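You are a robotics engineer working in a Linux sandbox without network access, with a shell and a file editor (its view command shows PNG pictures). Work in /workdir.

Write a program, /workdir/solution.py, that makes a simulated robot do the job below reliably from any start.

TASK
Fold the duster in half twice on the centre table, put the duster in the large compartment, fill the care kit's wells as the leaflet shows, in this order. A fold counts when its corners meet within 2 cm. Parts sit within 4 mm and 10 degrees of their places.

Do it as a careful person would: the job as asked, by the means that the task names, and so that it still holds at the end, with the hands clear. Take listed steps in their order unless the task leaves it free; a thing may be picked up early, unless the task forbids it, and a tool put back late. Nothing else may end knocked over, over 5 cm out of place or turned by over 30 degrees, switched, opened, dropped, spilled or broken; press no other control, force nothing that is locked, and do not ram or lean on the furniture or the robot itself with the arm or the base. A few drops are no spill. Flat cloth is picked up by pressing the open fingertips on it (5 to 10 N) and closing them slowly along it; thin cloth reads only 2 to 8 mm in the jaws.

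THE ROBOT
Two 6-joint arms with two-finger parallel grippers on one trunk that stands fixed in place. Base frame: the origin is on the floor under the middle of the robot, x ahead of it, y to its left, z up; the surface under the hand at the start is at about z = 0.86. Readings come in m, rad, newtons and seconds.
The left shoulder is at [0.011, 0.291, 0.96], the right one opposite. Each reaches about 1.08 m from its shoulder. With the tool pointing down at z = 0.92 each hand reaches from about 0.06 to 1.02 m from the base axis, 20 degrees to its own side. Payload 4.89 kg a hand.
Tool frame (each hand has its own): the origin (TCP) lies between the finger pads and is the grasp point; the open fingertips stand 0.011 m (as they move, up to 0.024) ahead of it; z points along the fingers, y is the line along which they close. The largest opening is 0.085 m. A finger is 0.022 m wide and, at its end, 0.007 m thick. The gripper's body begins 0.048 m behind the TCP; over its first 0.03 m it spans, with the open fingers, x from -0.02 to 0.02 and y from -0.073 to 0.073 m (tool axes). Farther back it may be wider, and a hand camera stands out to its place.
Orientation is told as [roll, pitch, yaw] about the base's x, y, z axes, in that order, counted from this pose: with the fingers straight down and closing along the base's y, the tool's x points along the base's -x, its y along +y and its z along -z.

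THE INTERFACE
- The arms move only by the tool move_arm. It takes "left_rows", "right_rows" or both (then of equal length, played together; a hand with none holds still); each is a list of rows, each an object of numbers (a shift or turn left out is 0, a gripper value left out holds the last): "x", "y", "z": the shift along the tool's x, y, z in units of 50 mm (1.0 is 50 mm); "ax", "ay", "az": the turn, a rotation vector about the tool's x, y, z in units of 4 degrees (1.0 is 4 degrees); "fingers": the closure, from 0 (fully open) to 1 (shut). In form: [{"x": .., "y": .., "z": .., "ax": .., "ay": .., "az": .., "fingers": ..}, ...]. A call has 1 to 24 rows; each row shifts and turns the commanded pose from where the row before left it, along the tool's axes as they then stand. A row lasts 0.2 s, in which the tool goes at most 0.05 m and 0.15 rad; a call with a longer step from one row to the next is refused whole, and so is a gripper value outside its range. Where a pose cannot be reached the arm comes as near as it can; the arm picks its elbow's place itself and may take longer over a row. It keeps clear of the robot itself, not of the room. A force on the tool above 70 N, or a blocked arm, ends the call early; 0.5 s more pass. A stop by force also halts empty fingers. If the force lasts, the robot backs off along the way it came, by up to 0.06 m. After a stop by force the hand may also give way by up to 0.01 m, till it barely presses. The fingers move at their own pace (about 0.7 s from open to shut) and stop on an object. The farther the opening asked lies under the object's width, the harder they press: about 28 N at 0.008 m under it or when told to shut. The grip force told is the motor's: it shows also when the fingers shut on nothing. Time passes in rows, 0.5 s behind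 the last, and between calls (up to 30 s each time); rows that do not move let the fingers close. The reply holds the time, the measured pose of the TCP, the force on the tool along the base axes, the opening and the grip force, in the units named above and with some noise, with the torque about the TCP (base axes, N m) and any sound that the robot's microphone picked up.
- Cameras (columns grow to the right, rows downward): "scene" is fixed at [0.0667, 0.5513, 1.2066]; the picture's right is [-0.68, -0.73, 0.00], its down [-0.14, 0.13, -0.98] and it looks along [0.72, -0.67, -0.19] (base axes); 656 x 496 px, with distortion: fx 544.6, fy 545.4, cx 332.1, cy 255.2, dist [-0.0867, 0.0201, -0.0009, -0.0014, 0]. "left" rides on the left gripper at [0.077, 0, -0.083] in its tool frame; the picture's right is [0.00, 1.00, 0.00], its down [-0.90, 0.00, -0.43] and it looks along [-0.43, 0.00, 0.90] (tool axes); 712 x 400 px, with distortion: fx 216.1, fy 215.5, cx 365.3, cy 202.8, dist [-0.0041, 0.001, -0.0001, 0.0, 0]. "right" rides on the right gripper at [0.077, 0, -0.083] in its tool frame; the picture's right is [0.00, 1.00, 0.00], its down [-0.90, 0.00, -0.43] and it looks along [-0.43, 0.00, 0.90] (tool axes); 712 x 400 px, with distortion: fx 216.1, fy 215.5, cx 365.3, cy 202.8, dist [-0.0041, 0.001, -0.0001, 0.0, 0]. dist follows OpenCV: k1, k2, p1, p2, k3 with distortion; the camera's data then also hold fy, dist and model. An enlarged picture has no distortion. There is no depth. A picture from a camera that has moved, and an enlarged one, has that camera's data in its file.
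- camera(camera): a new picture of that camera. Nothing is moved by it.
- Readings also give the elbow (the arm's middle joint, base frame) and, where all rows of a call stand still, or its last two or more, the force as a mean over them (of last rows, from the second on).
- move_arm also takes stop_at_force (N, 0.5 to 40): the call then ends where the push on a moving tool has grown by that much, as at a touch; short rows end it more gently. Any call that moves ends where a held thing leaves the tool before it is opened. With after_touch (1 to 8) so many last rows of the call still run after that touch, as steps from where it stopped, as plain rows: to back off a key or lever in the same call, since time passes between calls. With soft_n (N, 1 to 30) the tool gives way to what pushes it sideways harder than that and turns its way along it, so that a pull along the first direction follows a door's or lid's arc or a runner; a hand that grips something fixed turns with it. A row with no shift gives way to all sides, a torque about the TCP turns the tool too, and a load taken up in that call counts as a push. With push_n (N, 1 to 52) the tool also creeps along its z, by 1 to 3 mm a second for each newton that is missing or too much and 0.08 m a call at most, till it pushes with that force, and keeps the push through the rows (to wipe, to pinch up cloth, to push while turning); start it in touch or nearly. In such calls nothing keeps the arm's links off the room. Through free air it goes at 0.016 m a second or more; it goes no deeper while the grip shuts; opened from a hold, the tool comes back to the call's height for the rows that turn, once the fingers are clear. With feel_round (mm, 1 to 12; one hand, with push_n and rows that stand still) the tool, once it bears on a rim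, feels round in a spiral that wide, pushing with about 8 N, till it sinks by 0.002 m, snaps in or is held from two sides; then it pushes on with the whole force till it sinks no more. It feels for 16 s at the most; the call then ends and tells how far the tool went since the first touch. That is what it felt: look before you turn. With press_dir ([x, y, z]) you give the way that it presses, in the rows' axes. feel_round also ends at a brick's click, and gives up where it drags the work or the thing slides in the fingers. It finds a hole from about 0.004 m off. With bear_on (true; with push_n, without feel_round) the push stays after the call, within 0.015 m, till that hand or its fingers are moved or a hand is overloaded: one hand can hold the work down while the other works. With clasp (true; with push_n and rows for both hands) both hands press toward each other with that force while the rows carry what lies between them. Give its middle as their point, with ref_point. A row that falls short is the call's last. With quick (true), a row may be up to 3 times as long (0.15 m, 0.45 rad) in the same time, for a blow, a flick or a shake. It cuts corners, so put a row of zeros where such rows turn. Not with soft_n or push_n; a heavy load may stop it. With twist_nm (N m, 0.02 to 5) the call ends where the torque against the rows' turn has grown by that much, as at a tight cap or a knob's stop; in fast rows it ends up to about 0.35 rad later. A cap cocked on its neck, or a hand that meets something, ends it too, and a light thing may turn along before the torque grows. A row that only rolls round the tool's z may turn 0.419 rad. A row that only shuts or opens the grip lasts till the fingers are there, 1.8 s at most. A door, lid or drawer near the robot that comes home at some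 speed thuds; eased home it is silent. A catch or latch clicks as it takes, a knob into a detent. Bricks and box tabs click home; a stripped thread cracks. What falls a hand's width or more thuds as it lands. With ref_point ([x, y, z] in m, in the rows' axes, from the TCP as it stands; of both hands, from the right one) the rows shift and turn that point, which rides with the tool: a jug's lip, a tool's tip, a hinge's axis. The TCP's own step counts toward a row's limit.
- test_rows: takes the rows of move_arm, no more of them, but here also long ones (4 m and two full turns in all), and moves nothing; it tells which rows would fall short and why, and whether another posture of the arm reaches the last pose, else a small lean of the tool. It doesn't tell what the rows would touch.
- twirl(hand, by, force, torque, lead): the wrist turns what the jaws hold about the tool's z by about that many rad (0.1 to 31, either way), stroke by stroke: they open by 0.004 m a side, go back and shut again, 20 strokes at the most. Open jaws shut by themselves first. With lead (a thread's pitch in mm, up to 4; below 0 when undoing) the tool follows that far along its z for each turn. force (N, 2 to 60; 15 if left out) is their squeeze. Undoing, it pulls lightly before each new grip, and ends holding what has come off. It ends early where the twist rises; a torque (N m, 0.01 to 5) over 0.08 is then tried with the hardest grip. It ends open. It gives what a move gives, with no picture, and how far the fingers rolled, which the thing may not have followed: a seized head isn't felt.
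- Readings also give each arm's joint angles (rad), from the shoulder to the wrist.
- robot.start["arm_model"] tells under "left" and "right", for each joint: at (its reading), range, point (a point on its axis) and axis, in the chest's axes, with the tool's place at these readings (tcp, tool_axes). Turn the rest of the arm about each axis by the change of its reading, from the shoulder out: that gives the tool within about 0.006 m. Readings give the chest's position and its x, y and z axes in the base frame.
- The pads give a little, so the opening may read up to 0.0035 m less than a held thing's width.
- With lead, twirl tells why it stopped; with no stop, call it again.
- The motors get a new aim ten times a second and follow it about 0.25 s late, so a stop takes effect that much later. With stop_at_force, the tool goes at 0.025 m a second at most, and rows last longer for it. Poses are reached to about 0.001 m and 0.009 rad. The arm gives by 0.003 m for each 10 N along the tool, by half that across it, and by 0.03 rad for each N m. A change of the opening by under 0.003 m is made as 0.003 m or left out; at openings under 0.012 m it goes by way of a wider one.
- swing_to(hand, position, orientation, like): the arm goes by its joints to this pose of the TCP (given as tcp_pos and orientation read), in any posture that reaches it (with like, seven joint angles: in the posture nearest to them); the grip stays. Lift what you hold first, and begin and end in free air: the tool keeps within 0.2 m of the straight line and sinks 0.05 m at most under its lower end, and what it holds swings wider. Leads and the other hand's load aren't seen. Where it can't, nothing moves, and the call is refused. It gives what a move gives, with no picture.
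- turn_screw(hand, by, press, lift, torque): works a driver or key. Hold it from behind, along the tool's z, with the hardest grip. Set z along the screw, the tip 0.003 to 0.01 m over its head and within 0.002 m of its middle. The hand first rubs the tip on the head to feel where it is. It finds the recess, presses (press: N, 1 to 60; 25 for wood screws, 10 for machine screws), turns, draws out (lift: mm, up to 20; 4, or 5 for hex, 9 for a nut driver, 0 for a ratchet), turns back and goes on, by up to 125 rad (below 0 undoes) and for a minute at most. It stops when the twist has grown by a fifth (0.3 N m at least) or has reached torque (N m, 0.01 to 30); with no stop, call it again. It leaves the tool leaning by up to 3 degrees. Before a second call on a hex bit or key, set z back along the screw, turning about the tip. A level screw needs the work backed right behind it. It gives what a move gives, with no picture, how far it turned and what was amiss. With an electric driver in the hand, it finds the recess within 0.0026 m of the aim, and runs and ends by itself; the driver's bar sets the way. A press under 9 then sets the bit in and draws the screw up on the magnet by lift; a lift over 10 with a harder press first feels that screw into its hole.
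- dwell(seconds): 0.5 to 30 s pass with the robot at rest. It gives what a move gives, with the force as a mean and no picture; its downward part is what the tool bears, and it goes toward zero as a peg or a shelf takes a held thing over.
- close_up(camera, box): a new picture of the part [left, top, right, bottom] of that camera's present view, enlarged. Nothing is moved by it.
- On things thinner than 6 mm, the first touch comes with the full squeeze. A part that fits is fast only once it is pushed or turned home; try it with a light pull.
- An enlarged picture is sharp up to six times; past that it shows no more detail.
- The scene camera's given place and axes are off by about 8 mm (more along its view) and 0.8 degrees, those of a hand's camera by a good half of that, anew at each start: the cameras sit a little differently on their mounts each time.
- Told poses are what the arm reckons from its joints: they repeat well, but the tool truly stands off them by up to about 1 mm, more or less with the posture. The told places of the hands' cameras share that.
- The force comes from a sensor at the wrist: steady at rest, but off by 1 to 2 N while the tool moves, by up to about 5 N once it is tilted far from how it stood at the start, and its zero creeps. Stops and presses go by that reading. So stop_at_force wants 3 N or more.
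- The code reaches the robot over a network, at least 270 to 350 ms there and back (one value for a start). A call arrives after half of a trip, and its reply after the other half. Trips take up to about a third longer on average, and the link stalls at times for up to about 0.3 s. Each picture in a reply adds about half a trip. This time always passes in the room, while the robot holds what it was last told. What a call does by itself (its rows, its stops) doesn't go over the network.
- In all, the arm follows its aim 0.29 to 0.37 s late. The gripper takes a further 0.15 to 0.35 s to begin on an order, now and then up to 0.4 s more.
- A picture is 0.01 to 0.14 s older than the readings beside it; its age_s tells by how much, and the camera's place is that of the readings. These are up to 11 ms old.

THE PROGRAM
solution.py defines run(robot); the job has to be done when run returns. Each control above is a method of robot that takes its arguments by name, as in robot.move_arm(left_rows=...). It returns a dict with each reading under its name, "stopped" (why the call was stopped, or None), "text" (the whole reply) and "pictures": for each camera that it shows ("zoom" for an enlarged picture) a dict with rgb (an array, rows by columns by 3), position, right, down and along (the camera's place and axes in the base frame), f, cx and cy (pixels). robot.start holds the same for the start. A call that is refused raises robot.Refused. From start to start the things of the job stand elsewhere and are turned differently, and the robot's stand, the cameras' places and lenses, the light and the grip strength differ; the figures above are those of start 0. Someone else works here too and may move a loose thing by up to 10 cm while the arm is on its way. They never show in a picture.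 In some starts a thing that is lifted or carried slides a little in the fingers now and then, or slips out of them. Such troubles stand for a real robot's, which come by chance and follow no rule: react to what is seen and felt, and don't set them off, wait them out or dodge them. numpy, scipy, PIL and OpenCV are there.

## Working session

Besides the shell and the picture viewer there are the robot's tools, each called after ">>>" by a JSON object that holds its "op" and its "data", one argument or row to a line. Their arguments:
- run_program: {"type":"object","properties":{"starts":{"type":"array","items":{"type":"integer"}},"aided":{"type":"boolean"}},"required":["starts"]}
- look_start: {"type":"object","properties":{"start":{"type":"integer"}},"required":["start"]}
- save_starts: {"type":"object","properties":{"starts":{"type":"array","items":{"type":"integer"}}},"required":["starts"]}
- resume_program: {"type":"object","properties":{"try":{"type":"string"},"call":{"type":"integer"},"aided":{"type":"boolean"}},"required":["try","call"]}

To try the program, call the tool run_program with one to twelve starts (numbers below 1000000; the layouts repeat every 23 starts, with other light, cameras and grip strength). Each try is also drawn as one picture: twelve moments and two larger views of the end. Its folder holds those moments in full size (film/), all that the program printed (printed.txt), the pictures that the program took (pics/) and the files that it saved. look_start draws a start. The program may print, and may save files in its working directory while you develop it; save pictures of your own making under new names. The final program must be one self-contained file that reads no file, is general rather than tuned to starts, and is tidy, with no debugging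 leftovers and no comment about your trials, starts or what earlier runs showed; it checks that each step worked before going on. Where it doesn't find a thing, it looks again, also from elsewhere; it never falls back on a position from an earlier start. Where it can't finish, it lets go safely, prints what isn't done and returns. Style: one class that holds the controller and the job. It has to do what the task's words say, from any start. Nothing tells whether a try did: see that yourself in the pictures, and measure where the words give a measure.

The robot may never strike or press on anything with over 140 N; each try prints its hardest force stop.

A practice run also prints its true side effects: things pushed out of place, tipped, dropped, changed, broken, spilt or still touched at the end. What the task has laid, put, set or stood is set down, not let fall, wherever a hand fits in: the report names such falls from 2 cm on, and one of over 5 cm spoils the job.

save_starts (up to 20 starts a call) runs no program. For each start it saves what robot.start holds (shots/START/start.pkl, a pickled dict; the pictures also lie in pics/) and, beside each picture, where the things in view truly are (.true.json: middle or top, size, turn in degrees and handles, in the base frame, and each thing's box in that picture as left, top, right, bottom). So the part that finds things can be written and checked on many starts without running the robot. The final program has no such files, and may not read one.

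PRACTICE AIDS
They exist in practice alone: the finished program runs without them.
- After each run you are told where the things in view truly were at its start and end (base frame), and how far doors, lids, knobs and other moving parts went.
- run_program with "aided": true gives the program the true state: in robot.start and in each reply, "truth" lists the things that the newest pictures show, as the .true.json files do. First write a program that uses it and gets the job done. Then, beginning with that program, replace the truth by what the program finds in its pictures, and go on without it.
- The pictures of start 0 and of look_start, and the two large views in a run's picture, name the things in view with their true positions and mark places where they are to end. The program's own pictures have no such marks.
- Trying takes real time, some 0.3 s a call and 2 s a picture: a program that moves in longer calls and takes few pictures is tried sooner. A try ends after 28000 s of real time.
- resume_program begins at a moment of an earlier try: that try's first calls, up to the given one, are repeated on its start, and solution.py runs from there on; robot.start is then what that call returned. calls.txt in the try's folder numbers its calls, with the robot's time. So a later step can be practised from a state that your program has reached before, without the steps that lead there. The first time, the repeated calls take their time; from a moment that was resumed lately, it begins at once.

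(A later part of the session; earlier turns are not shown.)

>>> {"op": "run_program", "data": {
  "starts": [101,102,103,104,105,106,107,108,109,110,111,112],
  "aided": false
}}

```text
start 101: the program ran to its end; ended at 1116 s after 528 calls; force stops 0; side effects: none; picture: runs/035_start101/film.png
truly, at the start (base frame, m): duster middle [0.776, 0.134, 0.88], its own corners [[0.8, 0.026, 0.861], [0.82, 0.114, 0.861], [0.766, 0.247, 0.861], [0.725, 0.057, 0.866]], 20% lying open; centre table top [1.015, 0.05, 0.86], turned 90.0 degrees; large compartment top [0.779, -0.211, 0.875], turned -90.0 degrees; polish bottle middle [0.681, 0.02, 0.877], turned 178.0 degrees; fret oil bottle middle [0.598, -0.391, 0.911], turned 26.0 degrees; dusting brush middle [0.634, -0.097, 0.906], turned -39.0 degrees; guitar slide middle [0.726, -0.066, 0.899], turned -161.0 degrees; bridge pin tube middle [0.716, -0.471, 0.895], turned -100.0 degrees; lube stick middle [0.568, -0.201, 0.869], turned 97.0 degrees; pick tin middle [0.581, -0.322, 0.882], turned 74.0 degrees; wax pot middle [0.674, -0.531, 0.875], turned 2.0 degrees; care kit case middle [0.779, -0.27, 0.883], turned -90.0 degrees; packing work board middle [0.745, -0.27, 0.865], turned -90.0 degrees
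truly, at the end (base frame, m): duster middle [0.775, -0.213, 0.879], its own corners [[0.704, -0.284, 0.877], [0.709, -0.284, 0.886], [0.705, -0.284, 0.881], [0.704, -0.284, 0.879]], 26% lying open; centre table top [1.015, 0.05, 0.86], turned 90.0 degrees; large compartment top [0.779, -0.211, 0.875], turned -90.0 degrees; polish bottle middle [0.851, -0.345, 0.925], turned 71.0 degrees; fret oil bottle middle [0.851, -0.402, 0.916], turned 26.0 degrees; dusting brush middle [0.803, -0.346, 0.911], turned -56.0 degrees; guitar slide middle [0.803, -0.401, 0.904], turned 169.0 degrees; bridge pin tube middle [0.755, -0.345, 0.9], turned -90.0 degrees; lube stick middle [0.755, -0.401, 0.898], turned 70.0 degrees; pick tin middle [0.707, -0.345, 0.892], turned 35.0 degrees; wax pot middle [0.708, -0.402, 0.893], turned 79.0 degrees; packing work board middle [0.745, -0.27, 0.865], turned -90.0 degrees; care kit case middle [0.779, -0.27, 0.883], turned -90.0 degrees
truly, parts that move: gummed tape dispenser lever turns from 0 (shut) to 40 (open) degrees: -0 at the start, -0 to -0 on the way, -0 at the end; guitar g tuning peg turns from -360 (shut) to 360 (open) degrees: 0 at the start, 0 to 0 on the way, 0 at the end; guitar b tuning peg turns from -360 (shut) to 360 (open) degrees: 0 at the start, 0 to 0 on the way, 0 at the end; guitar high e string slides from 0 (shut) to 4 (open) mm: -0 at the start, -0 to -0 on the way, -0 at the end
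Done.

start 102: the program ran to its end; ended at 995 s after 475 calls; force stops 0; side effects: none; picture: runs/035_start102/film.png
truly, at the start (base frame, m): duster middle [0.768, 0.151, 0.88], its own corners [[0.771, 0.037, 0.861], [0.812, 0.131, 0.861], [0.779, 0.264, 0.861], [0.719, 0.065, 0.87]], 23% lying open; centre table top [1.015, 0.0, 0.86], turned 90.0 degrees; large compartment top [0.779, -0.261, 0.875], turned -90.0 degrees; polish bottle middle [0.65, -0.117, 0.92], turned 81.0 degrees; fret oil bottle middle [0.618, -0.353, 0.911], turned 161.0 degrees; dusting brush middle [0.633, -0.239, 0.906], turned -90.0 degrees; guitar slide middle [0.729, -0.122, 0.899], turned -103.0 degrees; bridge pin tube middle [0.586, -0.266, 0.885], turned 97.0 degrees; lube stick middle [0.602, -0.426, 0.893], turned 24.0 degrees; pick tin middle [0.707, -0.53, 0.887], turned 145.0 degrees; wax pot middle [0.636, -0.577, 0.875], turned 6.0 degrees; care kit case middle [0.779, -0.32, 0.883], turned -90.0 degrees; packing work board middle [0.745, -0.32, 0.865], turned -90.0 degrees
truly, at the end (base frame, m): duster middle [0.776, -0.262, 0.879], its own corners [[0.702, -0.33, 0.88], [0.707, -0.328, 0.882], [0.703, -0.333, 0.876], [0.703, -0.327, 0.878]], 27% lying open; centre table top [1.015, 0.0, 0.86], turned 90.0 degrees; large compartment top [0.779, -0.261, 0.875], turned -90.0 degrees; polish bottle middle [0.85, -0.396, 0.925], turned 42.0 degrees; fret oil bottle middle [0.85, -0.452, 0.916], turned 160.0 degrees; dusting brush middle [0.803, -0.396, 0.911], turned -100.0 degrees; guitar slide middle [0.803, -0.451, 0.904], turned -33.0 degrees; bridge pin tube middle [0.755, -0.396, 0.9], turned 87.0 degrees; lube stick middle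 [0.754, -0.452, 0.898], turned 24.0 degrees; pick tin middle [0.706, -0.396, 0.892], turned 125.0 degrees; wax pot middle [0.707, -0.452, 0.893], turned 68.0 degrees; packing work board middle [0.745, -0.32, 0.865], turned -90.0 degrees; care kit case middle [0.779, -0.32, 0.883], turned -90.0 degrees
truly, parts that move: gummed tape dispenser lever turns from 0 (shut) to 40 (open) degrees: -0 at the start, -0 to -0 on the way, -0 at the end; guitar high e string slides from 0 (shut) to 4 (open) mm: -0 at the start, -0 to -0 on the way, -0 at the end
Done.

start 103: the program ran to its end; ended at 903 s after 427 calls; force stops 0; side effects: none; picture: runs/035_start103/film.png
truly, at the start (base frame, m): duster middle [0.774, 0.129, 0.88], its own corners [[0.857, 0.042, 0.861], [0.834, 0.152, 0.861], [0.751, 0.226, 0.861], [0.748, 0.028, 0.875]], 24% lying open; centre table top [1.065, 0.0, 0.86], turned 90.0 degrees; large compartment top [0.829, -0.261, 0.875], turned -90.0 degrees; polish bottle middle [0.756, -0.116, 0.92], turned 59.0 degrees; fret oil bottle middle [0.653, -0.127, 0.911], turned 9.0 degrees; dusting brush middle [0.688, -0.175, 0.906], turned -85.0 degrees; guitar slide middle [0.648, -0.28, 0.899], turned 91.0 degrees; bridge pin tube middle [0.687, -0.334, 0.895], turned 147.0 degrees; lube stick middle [0.759, -0.517, 0.893], turned -149.0 degrees; pick tin middle [0.677, -0.48, 0.887], turned -171.0 degrees; wax pot middle [0.696, -0.541, 0.888], turned 132.0 degrees; packing work board middle [0.795, -0.32, 0.865], turned -90.0 degrees; care kit case middle [0.829, -0.32, 0.883], turned -90.0 degrees
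truly, at the end (base frame, m): duster middle [0.828, -0.263, 0.879], its own corners [[0.757, -0.329, 0.883], [0.761, -0.332, 0.878], [0.753, -0.33, 0.877], [0.757, -0.333, 0.876]], 27% lying open; centre table top [1.065, 0.0, 0.86], turned 90.0 degrees; large compartment top [0.829, -0.261, 0.875], turned -90.0 degrees; polish bottle middle [0.9, -0.396, 0.925], turned 9.0 degrees; fret oil bottle middle [0.901, -0.452, 0.916], turned 8.0 degrees; dusting brush middle [0.854, -0.396, 0.911], turned -106.0 degrees; guitar slide middle [0.852, -0.452, 0.904], turned 81.0 degrees; bridge pin tube middle [0.804, -0.395, 0.9], turned 137.0 degrees; lube stick middle [0.805, -0.451, 0.898], turned -159.0 degrees; pick tin middle [0.756, -0.395, 0.892], turned 169.0 degrees; wax pot middle [0.757, -0.452, 0.893], turned 151.0 degrees
truly, parts that move: gummed tape dispenser lever turns from 0 (shut) to 40 (open) degrees: -0 at the start, -0 to -0 on the way, -0 at the end; guitar high e string slides from 0 (shut) to 4 (open) mm: -0 at the start, -0 to -0 on the way, -0 at the end
Done.

start 104: the program ran to its end; ended at 1087 s after 517 calls; force stops 0; side effects: none; picture: runs/035_start104/film.png
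truly, at the start (base frame, m): duster middle [0.771, 0.232, 0.88], its own corners [[0.761, 0.117, 0.861], [0.814, 0.214, 0.861], [0.797, 0.342, 0.861], [0.703, 0.155, 0.868]], 23% lying open; centre table top [1.065, 0.05, 0.86], turned 90.0 degrees; large compartment top [0.829, -0.211, 0.875], turned -90.0 degrees; polish bottle middle [0.7, 0.023, 0.877], turned 1.0 degrees; fret oil bottle middle [0.634, -0.126, 0.901], turned -124.0 degrees; dusting brush middle [0.762, -0.072, 0.906], turned 41.0 degrees; guitar slide middle [0.653, -0.234, 0.899], turned 42.0 degrees; bridge pin tube middle [0.619, -0.348, 0.871], turned -87.0 degrees; lube stick middle [0.666, -0.172, 0.893], turned -151.0 degrees; pick tin middle [0.683, -0.403, 0.887], turned -90.0 degrees; wax pot middle [0.606, -0.292, 0.875], turned -95.0 degrees
truly, at the end (base frame, m): duster middle [0.827, -0.212, 0.879], its own corners [[0.761, -0.283, 0.886], [0.756, -0.285, 0.876], [0.753, -0.281, 0.879], [0.76, -0.282, 0.885]], 26% lying open; centre table top [1.065, 0.05, 0.86], turned 90.0 degrees; large compartment top [0.829, -0.211, 0.875], turned -90.0 degrees; polish bottle middle [0.9, -0.346, 0.925], turned -76.0 degrees; fret oil bottle middle [0.9, -0.402, 0.916], turned -143.0 degrees; dusting brush middle [0.852, -0.346, 0.911], turned 31.0 degrees; guitar slide middle [0.852, -0.401, 0.904], turned 33.0 degrees; bridge pin tube middle [0.805, -0.346, 0.9], turned -102.0 degrees; lube stick middle [0.804, -0.402, 0.898], turned -171.0 degrees; pick tin middle [0.756, -0.346, 0.892], turned -120.0 degrees; wax pot middle [0.758, -0.402, 0.893], turned -101.0 degrees
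truly, parts that move: gummed tape dispenser lever turns from 0 (shut) to 40 (open) degrees: -0 at the start, -0 to -0 on the way, -0 at the end; guitar high e string slides from 0 (shut) to 4 (open) mm: -0 at the start, -0 to -0 on the way, -0 at the end
Done.

start 105: the program ran to its end; ended at 1479 s after 693 calls; force stops 0; side effects: none; picture: runs/035_start105/film.png
truly, at the start (base frame, m): duster middle [0.822, 0.185, 0.88], its own corners [[0.86, 0.075, 0.861], [0.867, 0.189, 0.861], [0.826, 0.291, 0.861], [0.777, 0.106, 0.861]], 22% lying open; centre table top [1.065, 0.1, 0.86], turned 90.0 degrees; large compartment top [0.829, -0.161, 0.875], turned -90.0 degrees; polish bottle middle [0.651, 0.081, 0.877], turned 180.0 degrees; fret oil bottle middle [0.649, -0.058, 0.911], turned -129.0 degrees; dusting brush middle [0.668, -0.161, 0.906], turned 139.0 degrees; guitar slide middle [0.679, -0.306, 0.899], turned -125.0 degrees; bridge pin tube middle [0.685, -0.454, 0.885], turned -68.0 degrees; lube stick middle [0.622, -0.251, 0.869], turned 87.0 degrees; pick tin middle [0.667, -0.396, 0.887], turned -136.0 degrees; wax pot middle [0.768, -0.486, 0.875], turned 178.0 degrees; care kit case middle [0.829, -0.22, 0.883], turned -90.0 degrees; packing work board middle [0.795, -0.22, 0.865], turned -90.0 degrees
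truly, at the end (base frame, m): duster middle [0.829, -0.164, 0.879], its own corners [[0.754, -0.231, 0.878], [0.759, -0.231, 0.882], [0.757, -0.232, 0.886], [0.763, -0.235, 0.876]], 27% lying open; centre table top [1.065, 0.1, 0.86], turned 90.0 degrees; large compartment top [0.829, -0.161, 0.875], turned -90.0 degrees; polish bottle middle [0.901, -0.295, 0.925], turned 54.0 degrees; fret oil bottle middle [0.9, -0.352, 0.916], turned -179.0 degrees; dusting brush middle [0.852, -0.296, 0.911], turned 125.0 degrees; guitar slide middle [0.852, -0.352, 0.904], turned -125.0 degrees; bridge pin tube middle [0.806, -0.296, 0.9], turned -58.0 degrees; lube stick middle [0.805, -0.351, 0.898], turned 11.0 degrees; pick tin middle [0.756, -0.295, 0.892], turned -166.0 degrees; wax pot middle [0.757, -0.352, 0.893], turned -146.0 degrees
truly, parts that move: gummed tape dispenser lever turns from 0 (shut) to 40 (open) degrees: -0 at the start, -0 to -0 on the way, -0 at the end; guitar g tuning peg turns from -360 (shut) to 360 (open) degrees: 0 at the start, 0 to 0 on the way, 0 at the end; guitar high e string slides from 0 (shut) to 4 (open) mm: -0 at the start, -0 to -0 on the way, -0 at the end
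Done.

start 106: the program ran to its end; ended at 936 s after 440 calls; force stops 0; side effects: none; picture: runs/035_start106/film.png
truly, at the start (base frame, m): duster middle [0.717, 0.29, 0.882], its own corners [[0.744, 0.181, 0.861], [0.764, 0.294, 0.861], [0.689, 0.392, 0.861], [0.705, 0.203, 0.866]], 19% lying open; centre table top [1.065, 0.2, 0.86], turned 90.0 degrees; large compartment top [0.829, -0.061, 0.875], turned -90.0 degrees; polish bottle middle [0.683, 0.076, 0.92], turned -90.0 degrees; fret oil bottle middle [0.76, 0.144, 0.873], turned 5.0 degrees; dusting brush middle [0.653, -0.046, 0.906], turned 82.0 degrees; guitar slide middle [0.683, -0.093, 0.899], turned -90.0 degrees; bridge pin tube middle [0.683, -0.146, 0.895], turned -90.0 degrees; lube stick middle [0.664, 0.007, 0.893], turned 167.0 degrees; pick tin middle [0.61, -0.298, 0.878], turned 87.0 degrees; wax pot middle [0.777, -0.316, 0.888], turned -88.0 degrees; packing work board middle [0.795, -0.12, 0.865], turned -90.0 degrees; care kit case middle [0.829, -0.12, 0.883], turned -90.0 degrees
truly, at the end (base frame, m): duster middle [0.829, -0.066, 0.88], its own corners [[0.755, -0.128, 0.878], [0.761, -0.137, 0.876], [0.757, -0.135, 0.885], [0.758, -0.137, 0.878]], 25% lying open; centre table top [1.065, 0.2, 0.86], turned 90.0 degrees; large compartment top [0.829, -0.061, 0.875], turned -90.0 degrees; polish bottle middle [0.9, -0.196, 0.925], turned -140.0 degrees; fret oil bottle middle [0.901, -0.252, 0.916], turned 117.0 degrees; dusting brush middle [0.854, -0.196, 0.911], turned 62.0 degrees; guitar slide middle [0.852, -0.251, 0.904], turned -72.0 degrees; bridge pin tube middle [0.804, -0.196, 0.9], turned -100.0 degrees; lube stick middle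 [0.804, -0.252, 0.898], turned 147.0 degrees; pick tin middle [0.757, -0.196, 0.892], turned 150.0 degrees; wax pot middle [0.757, -0.253, 0.893], turned -28.0 degrees
truly, parts that move: gummed tape dispenser lever turns from 0 (shut) to 40 (open) degrees: -0 at the start, -0 to -0 on the way, -0 at the end; guitar high e string slides from 0 (shut) to 4 (open) mm: -0 at the start, -0 to -0 on the way, -0 at the end
Done.

start 107: the program ran to its end; ended at 2169 s after 985 calls; force stops 0; side effects: none; picture: runs/035_start107/film.png
truly, at the start (base frame, m): duster middle [0.707, 0.157, 0.876], its own corners [[0.798, 0.047, 0.861], [0.755, 0.172, 0.861], [0.701, 0.262, 0.861], [0.577, 0.127, 0.861]], 30% lying open; centre table top [1.015, 0.1, 0.86], turned 90.0 degrees; large compartment top [0.779, -0.161, 0.875], turned -90.0 degrees; polish bottle middle [0.665, 0.065, 0.877], turned 0.0 degrees; fret oil bottle middle [0.729, -0.024, 0.911], turned -160.0 degrees; dusting brush middle [0.584, -0.043, 0.896], turned 93.0 degrees; guitar slide middle [0.618, -0.235, 0.899], turned -39.0 degrees; bridge pin tube middle [0.627, -0.142, 0.895], turned 32.0 degrees; lube stick middle [0.705, -0.439, 0.893], turned 172.0 degrees; pick tin middle [0.633, -0.353, 0.887], turned -90.0 degrees; wax pot middle [0.573, -0.484, 0.875], turned 93.0 degrees; packing work board middle [0.745, -0.22, 0.865], turned -90.0 degrees; care kit case middle [0.779, -0.22, 0.883], turned -90.0 degrees
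truly, at the end (base frame, m): duster middle [0.782, -0.163, 0.88], its own corners [[0.712, -0.227, 0.899], [0.723, -0.236, 0.892], [0.716, -0.232, 0.888], [0.717, -0.234, 0.889]], 26% lying open; centre table top [1.015, 0.1, 0.86], turned 90.0 degrees; large compartment top [0.779, -0.161, 0.875], turned -90.0 degrees; polish bottle middle [0.85, -0.297, 0.925], turned -118.0 degrees; fret oil bottle middle [0.85, -0.352, 0.916], turned -180.0 degrees; dusting brush middle [0.802, -0.297, 0.911], turned 103.0 degrees; guitar slide middle [0.802, -0.353, 0.904], turned -119.0 degrees; bridge pin tube middle [0.754, -0.296, 0.9], turned -9.0 degrees; lube stick middle [0.754, -0.352, 0.898], turned -167.0 degrees; pick tin middle [0.706, -0.295, 0.892], turned -120.0 degrees; wax pot middle [0.707, -0.353, 0.893], turned 63.0 degrees; packing work board middle [0.745, -0.22, 0.865], turned -90.0 degrees
truly, parts that move: gummed tape dispenser lever turns from 0 (shut) to 40 (open) degrees: -0 at the start, -0 to -0 on the way, -0 at the end; guitar high e string slides from 0 (shut) to 4 (open) mm: -0 at the start, -0 to -0 on the way, -0 at the end
Done.

start 108: the program ran to its end; ended at 869 s after 434 calls; force stops 0; side effects: none; picture: runs/035_start108/film.png
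truly, at the start (base frame, m): duster middle [0.778, 0.281, 0.881], its own corners [[0.826, 0.176, 0.861], [0.818, 0.289, 0.861], [0.737, 0.382, 0.861], [0.752, 0.192, 0.861]], 20% lying open; centre table top [1.065, 0.2, 0.86], turned 90.0 degrees; large compartment top [0.829, -0.061, 0.875], turned -90.0 degrees; polish bottle middle [0.751, 0.087, 0.92], turned -71.0 degrees; fret oil bottle middle [0.649, -0.26, 0.911], turned -75.0 degrees; dusting brush middle [0.655, -0.318, 0.906], turned 55.0 degrees; guitar slide middle [0.655, -0.048, 0.899], turned -151.0 degrees; bridge pin tube middle [0.635, 0.049, 0.885], turned 69.0 degrees; lube stick middle [0.636, -0.154, 0.883], turned -159.0 degrees; pick tin middle [0.633, -0.204, 0.882], turned 81.0 degrees; wax pot middle [0.738, -0.336, 0.888], turned 171.0 degrees; packing work board middle [0.795, -0.12, 0.865], turned -90.0 degrees; care kit case middle [0.829, -0.12, 0.883], turned -90.0 degrees
truly, at the end (base frame, m): duster middle [0.824, -0.065, 0.879], its own corners [[0.75, -0.136, 0.876], [0.758, -0.132, 0.886], [0.752, -0.135, 0.881], [0.751, -0.133, 0.879]], 26% lying open; centre table top [1.065, 0.2, 0.86], turned 90.0 degrees; large compartment top [0.829, -0.061, 0.875], turned -90.0 degrees; polish bottle middle [0.9, -0.196, 0.925], turned -71.0 degrees; fret oil bottle middle [0.901, -0.252, 0.916], turned -45.0 degrees; dusting brush middle [0.854, -0.196, 0.911], turned 55.0 degrees; guitar slide middle [0.854, -0.253, 0.904], turned -168.0 degrees; bridge pin tube middle [0.805, -0.197, 0.9], turned 49.0 degrees; lube stick middle [0.805, -0.252, 0.898], turned 161.0 degrees; pick tin middle [0.756, -0.197, 0.892], turned 119.0 degrees; wax pot middle [0.757, -0.252, 0.893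], turned 171.0 degrees
truly, parts that move: gummed tape dispenser lever turns from 0 (shut) to 40 (open) degrees: -0 at the start, -0 to -0 on the way, -0 at the end; guitar g tuning peg turns from -360 (shut) to 360 (open) degrees: 0 at the start, 0 to 0 on the way, 0 at the end; guitar high e string slides from 0 (shut) to 4 (open) mm: -0 at the start, -0 to -0 on the way, -0 at the end
Done.

start 109: the program ran to its end; ended at 915 s after 446 calls; force stops 0; side effects: none; picture: runs/035_start109/film.png
truly, at the start (base frame, m): duster middle [0.701, 0.21, 0.881], its own corners [[0.729, 0.099, 0.861], [0.75, 0.204, 0.861], [0.69, 0.314, 0.861], [0.686, 0.153, 0.861]], 20% lying open; centre table top [1.015, 0.1, 0.86], turned 90.0 degrees; large compartment top [0.779, -0.161, 0.875], turned -90.0 degrees; polish bottle middle [0.648, -0.016, 0.92], turned 93.0 degrees; fret oil bottle middle [0.715, -0.005, 0.911], turned 65.0 degrees; dusting brush middle [0.641, -0.124, 0.906], turned -7.0 degrees; guitar slide middle [0.636, -0.184, 0.899], turned -131.0 degrees; bridge pin tube middle [0.69, -0.435, 0.895], turned 3.0 degrees; lube stick middle [0.645, -0.077, 0.893], turned -120.0 degrees; pick tin middle [0.632, -0.324, 0.887], turned 124.0 degrees; wax pot middle [0.553, -0.246, 0.875], turned 79.0 degrees; care kit case middle [0.779, -0.22, 0.883], turned -90.0 degrees; packing work board middle [0.745, -0.22, 0.865], turned -90.0 degrees
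truly, at the end (base frame, m): duster middle [0.776, -0.161, 0.879], its own corners [[0.708, -0.231, 0.885], [0.707, -0.233, 0.881], [0.701, -0.23, 0.88], [0.712, -0.235, 0.879]], 26% lying open; centre table top [1.015, 0.1, 0.86], turned 90.0 degrees; large compartment top [0.779, -0.161, 0.875], turned -90.0 degrees; polish bottle middle [0.85, -0.295, 0.925], turned 43.0 degrees; fret oil bottle middle [0.85, -0.351, 0.916], turned 45.0 degrees; dusting brush middle [0.802, -0.295, 0.911], turned 11.0 degrees; guitar slide middle [0.802, -0.352, 0.904], turned -170.0 degrees; bridge pin tube middle [0.755, -0.295, 0.9], turned 12.0 degrees; lube stick middle [0.754, -0.351, 0.898], turned -140.0 degrees; pick tin middle [0.707, -0.295, 0.892], turned 84.0 degrees; wax pot middle [0.706, -0.351, 0.893], turned 169.0 degrees; packing work board middle [0.745, -0.22, 0.865], turned -90.0 degrees
truly, parts that move: gummed tape dispenser lever turns from 0 (shut) to 40 (open) degrees: -0 at the start, -0 to -0 on the way, -0 at the end; guitar g tuning peg turns from -360 (shut) to 360 (open) degrees: 0 at the start, 0 to 0 on the way, 0 at the end; guitar b tuning peg turns from -360 (shut) to 360 (open) degrees: 0 at the start, 0 to 0 on the way, 0 at the end; guitar high e tuning peg turns from -360 (shut) to 360 (open) degrees: 0 at the start, 0 to 0 on the way, 0 at the end; guitar high e string slides from 0 (shut) to 4 (open) mm: -0 at the start, -0 to -0 on the way, -0 at the end
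Done.

start 110: the program ran to its end; ended at 1202 s after 566 calls; force stops 0; side effects: none; picture: runs/035_start110/film.png
truly, at the start (base frame, m): duster middle [0.732, 0.224, 0.883], its own corners [[0.788, 0.129, 0.861], [0.77, 0.244, 0.861], [0.697, 0.314, 0.861], [0.736, 0.16, 0.867]], 19% lying open; centre table top [1.015, 0.1, 0.86], turned 90.0 degrees; large compartment top [0.779, -0.161, 0.875], turned -90.0 degrees; polish bottle middle [0.637, -0.004, 0.92], turned -62.0 degrees; fret oil bottle middle [0.633, -0.084, 0.911], turned -90.0 degrees; dusting brush middle [0.707, -0.414, 0.906], turned -119.0 degrees; guitar slide middle [0.613, -0.169, 0.899], turned -104.0 degrees; bridge pin tube middle [0.616, -0.281, 0.895], turned -81.0 degrees; lube stick middle [0.707, -0.022, 0.893], turned 15.0 degrees; pick tin middle [0.633, -0.353, 0.887], turned -90.0 degrees; wax pot middle [0.606, -0.403, 0.888], turned 177.0 degrees; packing work board middle [0.745, -0.22, 0.865], turned -90.0 degrees; care kit case middle [0.779, -0.22, 0.883], turned -90.0 degrees
truly, at the end (base frame, m): duster middle [0.754, -0.228, 0.881], its own corners [[0.709, -0.307, 0.877], [0.699, -0.293, 0.879], [0.704, -0.311, 0.892], [0.695, -0.308, 0.876]], 26% lying open; centre table top [1.015, 0.1, 0.86], turned 90.0 degrees; large compartment top [0.761, -0.224, 0.875], turned -81.0 degrees; polish bottle middle [0.852, -0.346, 0.925], turned -141.0 degrees; fret oil bottle middle [0.862, -0.401, 0.916], turned -120.0 degrees; dusting brush middle [0.805, -0.354, 0.911], turned 11.0 degrees; guitar slide middle [0.815, -0.409, 0.904], turned -114.0 degrees; bridge pin tube middle [0.758, -0.361, 0.9], turned -81.0 degrees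; lube stick middle [0.767, -0.417, 0.898], turned -35.0 degrees; pick tin middle [0.71, -0.369, 0.892], turned -110.0 degrees; wax pot middle [0.72, -0.424, 0.893], turned 178.0 degrees; care kit case middle [0.77, -0.282, 0.883], turned -81.0 degrees; packing work board middle [0.745, -0.22, 0.865], turned -90.0 degrees
truly, parts that move: gummed tape dispenser lever turns from 0 (shut) to 40 (open) degrees: -0 at the start, -0 to -0 on the way, -0 at the end; guitar high e string slides from 0 (shut) to 4 (open) mm: -0 at the start, -0 to -0 on the way, -0 at the end
Done.

start 111: the program ran to its end; ended at 1411 s after 596 calls; force stops 0; side effects: none; picture: runs/035_start111/film.png
truly, at the start (base frame, m): duster middle [0.786, 0.226, 0.881], its own corners [[0.79, 0.109, 0.861], [0.829, 0.205, 0.861], [0.794, 0.331, 0.861], [0.755, 0.16, 0.878]], 22% lying open; centre table top [1.115, 0.1, 0.86], turned 90.0 degrees; large compartment top [0.879, -0.161, 0.875], turned -90.0 degrees; polish bottle middle [0.733, -0.024, 0.92], turned -90.0 degrees; fret oil bottle middle [0.723, -0.071, 0.911], turned 88.0 degrees; dusting brush middle [0.81, -0.012, 0.906], turned -137.0 degrees; guitar slide middle [0.721, -0.306, 0.899], turned 98.0 degrees; bridge pin tube middle [0.749, -0.204, 0.895], turned -9.0 degrees; lube stick middle [0.687, -0.421, 0.883], turned -115.0 degrees; pick tin middle [0.816, -0.436, 0.887], turned 131.0 degrees; wax pot middle [0.726, -0.482, 0.875], turned 176.0 degrees
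truly, at the end (base frame, m): duster middle [0.876, -0.163, 0.88], its own corners [[0.812, -0.231, 0.88], [0.801, -0.226, 0.884], [0.805, -0.235, 0.878], [0.822, -0.221, 0.885]], 26% lying open; centre table top [1.115, 0.1, 0.86], turned 90.0 degrees; large compartment top [0.881, -0.163, 0.875], turned -90.0 degrees; polish bottle middle [0.953, -0.297, 0.925], turned -139.0 degrees; fret oil bottle middle [0.952, -0.355, 0.916], turned 98.0 degrees; dusting brush middle [0.904, -0.297, 0.911], turned -155.0 degrees; guitar slide middle [0.904, -0.354, 0.904], turned 97.0 degrees; bridge pin tube middle [0.857, -0.297, 0.9], turned -18.0 degrees; lube stick middle [0.857, -0.354, 0.898], turned -105.0 degrees; pick tin middle [0.808, -0.298, 0.892], turned 102.0 degrees; wax pot middle [0.808, -0.353, 0.893], turned -88.0 degrees
truly, parts that move: gummed tape dispenser lever turns from 0 (shut) to 40 (open) degrees: -0 at the start, -0 to -0 on the way, -0 at the end; guitar high e string slides from 0 (shut) to 4 (open) mm: -0 at the start, -0 to -0 on the way, -0 at the end
Done.

start 112: the program ran to its end; ended at 918 s after 453 calls; force stops 0; side effects: none; picture: runs/035_start112/film.png
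truly, at the start (base frame, m): duster middle [0.768, 0.273, 0.88], its own corners [[0.771, 0.162, 0.861], [0.814, 0.267, 0.861], [0.784, 0.369, 0.861], [0.722, 0.196, 0.881]], 22% lying open; centre table top [1.015, 0.1, 0.86], turned 90.0 degrees; large compartment top [0.779, -0.161, 0.875], turned -90.0 degrees; polish bottle middle [0.633, -0.024, 0.92], turned -90.0 degrees; fret oil bottle middle [0.642, -0.192, 0.911], turned -81.0 degrees; dusting brush middle [0.583, -0.098, 0.896], turned -105.0 degrees; guitar slide middle [0.728, -0.422, 0.899], turned 102.0 degrees; bridge pin tube middle [0.641, -0.136, 0.895], turned -94.0 degrees; lube stick middle [0.697, 0.032, 0.869], turned -6.0 degrees; pick tin middle [0.599, -0.291, 0.887], turned -70.0 degrees; wax pot middle [0.614, -0.412, 0.888], turned -23.0 degrees; packing work board middle [0.745, -0.22, 0.865], turned -90.0 degrees; care kit case middle [0.779, -0.22, 0.883], turned -90.0 degrees
truly, at the end (base frame, m): duster middle [0.777, -0.163, 0.879], its own corners [[0.704, -0.235, 0.88], [0.708, -0.229, 0.885], [0.704, -0.229, 0.883], [0.702, -0.233, 0.882]], 27% lying open; centre table top [1.015, 0.1, 0.86], turned 90.0 degrees; large compartment top [0.779, -0.161, 0.875], turned -90.0 degrees; polish bottle middle [0.85, -0.295, 0.925], turned -140.0 degrees; fret oil bottle middle [0.851, -0.351, 0.916], turned -91.0 degrees; dusting brush middle [0.802, -0.295, 0.911], turned -124.0 degrees; guitar slide middle [0.802, -0.352, 0.904], turned 111.0 degrees; bridge pin tube middle [0.754, -0.296, 0.9], turned -104.0 degrees; lube stick middle [0.756, -0.352, 0.898], turned -16.0 degrees; pick tin middle [0.707, -0.295, 0.892], turned -110.0 degrees; wax pot middle [0.707, -0.351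, 0.893], turned -12.0 degrees; packing work board middle [0.745, -0.22, 0.865], turned -90.0 degrees
truly, parts that move: gummed tape dispenser lever turns from 0 (shut) to 40 (open) degrees: -0 at the start, -0 to -0 on the way, -0 at the end; guitar high e string slides from 0 (shut) to 4 (open) mm: -0 at the start, -0 to -0 on the way, -0 at the end
Done.
```

```bash
cd /workdir && ls && wc -l src/* solution.py && cmp solution.py final_v1.py && ls runs | tail -20
```

```text
base.py
cl.py
cq.py
cv.py
ds.py
e1.py
e10.py
e11.py
e12.py
e13.py
e14.py
e15.py
e16.py
e17.py
e18.py
e2.py
e3.py
e4.py
e5.py
e6.py
e7.py
e8.py
e9.py
ed.py
f1.py
fake.py
fd.py
fin.py
final_v1.py
fs.py
lens.py
lg.py
mk.sh
mont.py
pics
pl.py
pm.py
ps.py
rp.py
rs.py
runs
shots
solution.py
sq.py
src
src_v1
src_v2
src_v3
src_v4
src_v5
src_v6
src_v7
src_v8
start0
state.py
sv.py
t1.py
t10.py
t11.py
t12.py
t13.py
t14.py
t15.py
t16.py
t17.py
t18.py
t19.py
t2.py
t20.py
t21.py
t22.py
t23.py
t24.py
t25.py
t26.py
t27.py
t28.py
t3.py
t4.py
t5.py
t6.py
t7.py
t8.py
t9.py
tmp
tr.py
v
w1.py
w2.py
w2h.py
w3.py
w4.py
x16.py
    83 src/00_head.py
   173 src/10_util.py
    97 src/15_cloth.py
   293 src/20_motion.py
   459 src/30_camera.py
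   398 src/40_parts.py
   592 src/50_duster.py
    46 src/60_job.py
    60 src/dbg.py
  2099 solution.py
  4300 total
033_start1024
033_start1025
033_start1036
033_start1041
033_start1047
033_start1056
033_start72
034_start1047
035_start101
035_start102
035_start103
035_start104
035_start105
035_start106
035_start107
035_start108
035_start109
035_start110
035_start111
035_start112
```

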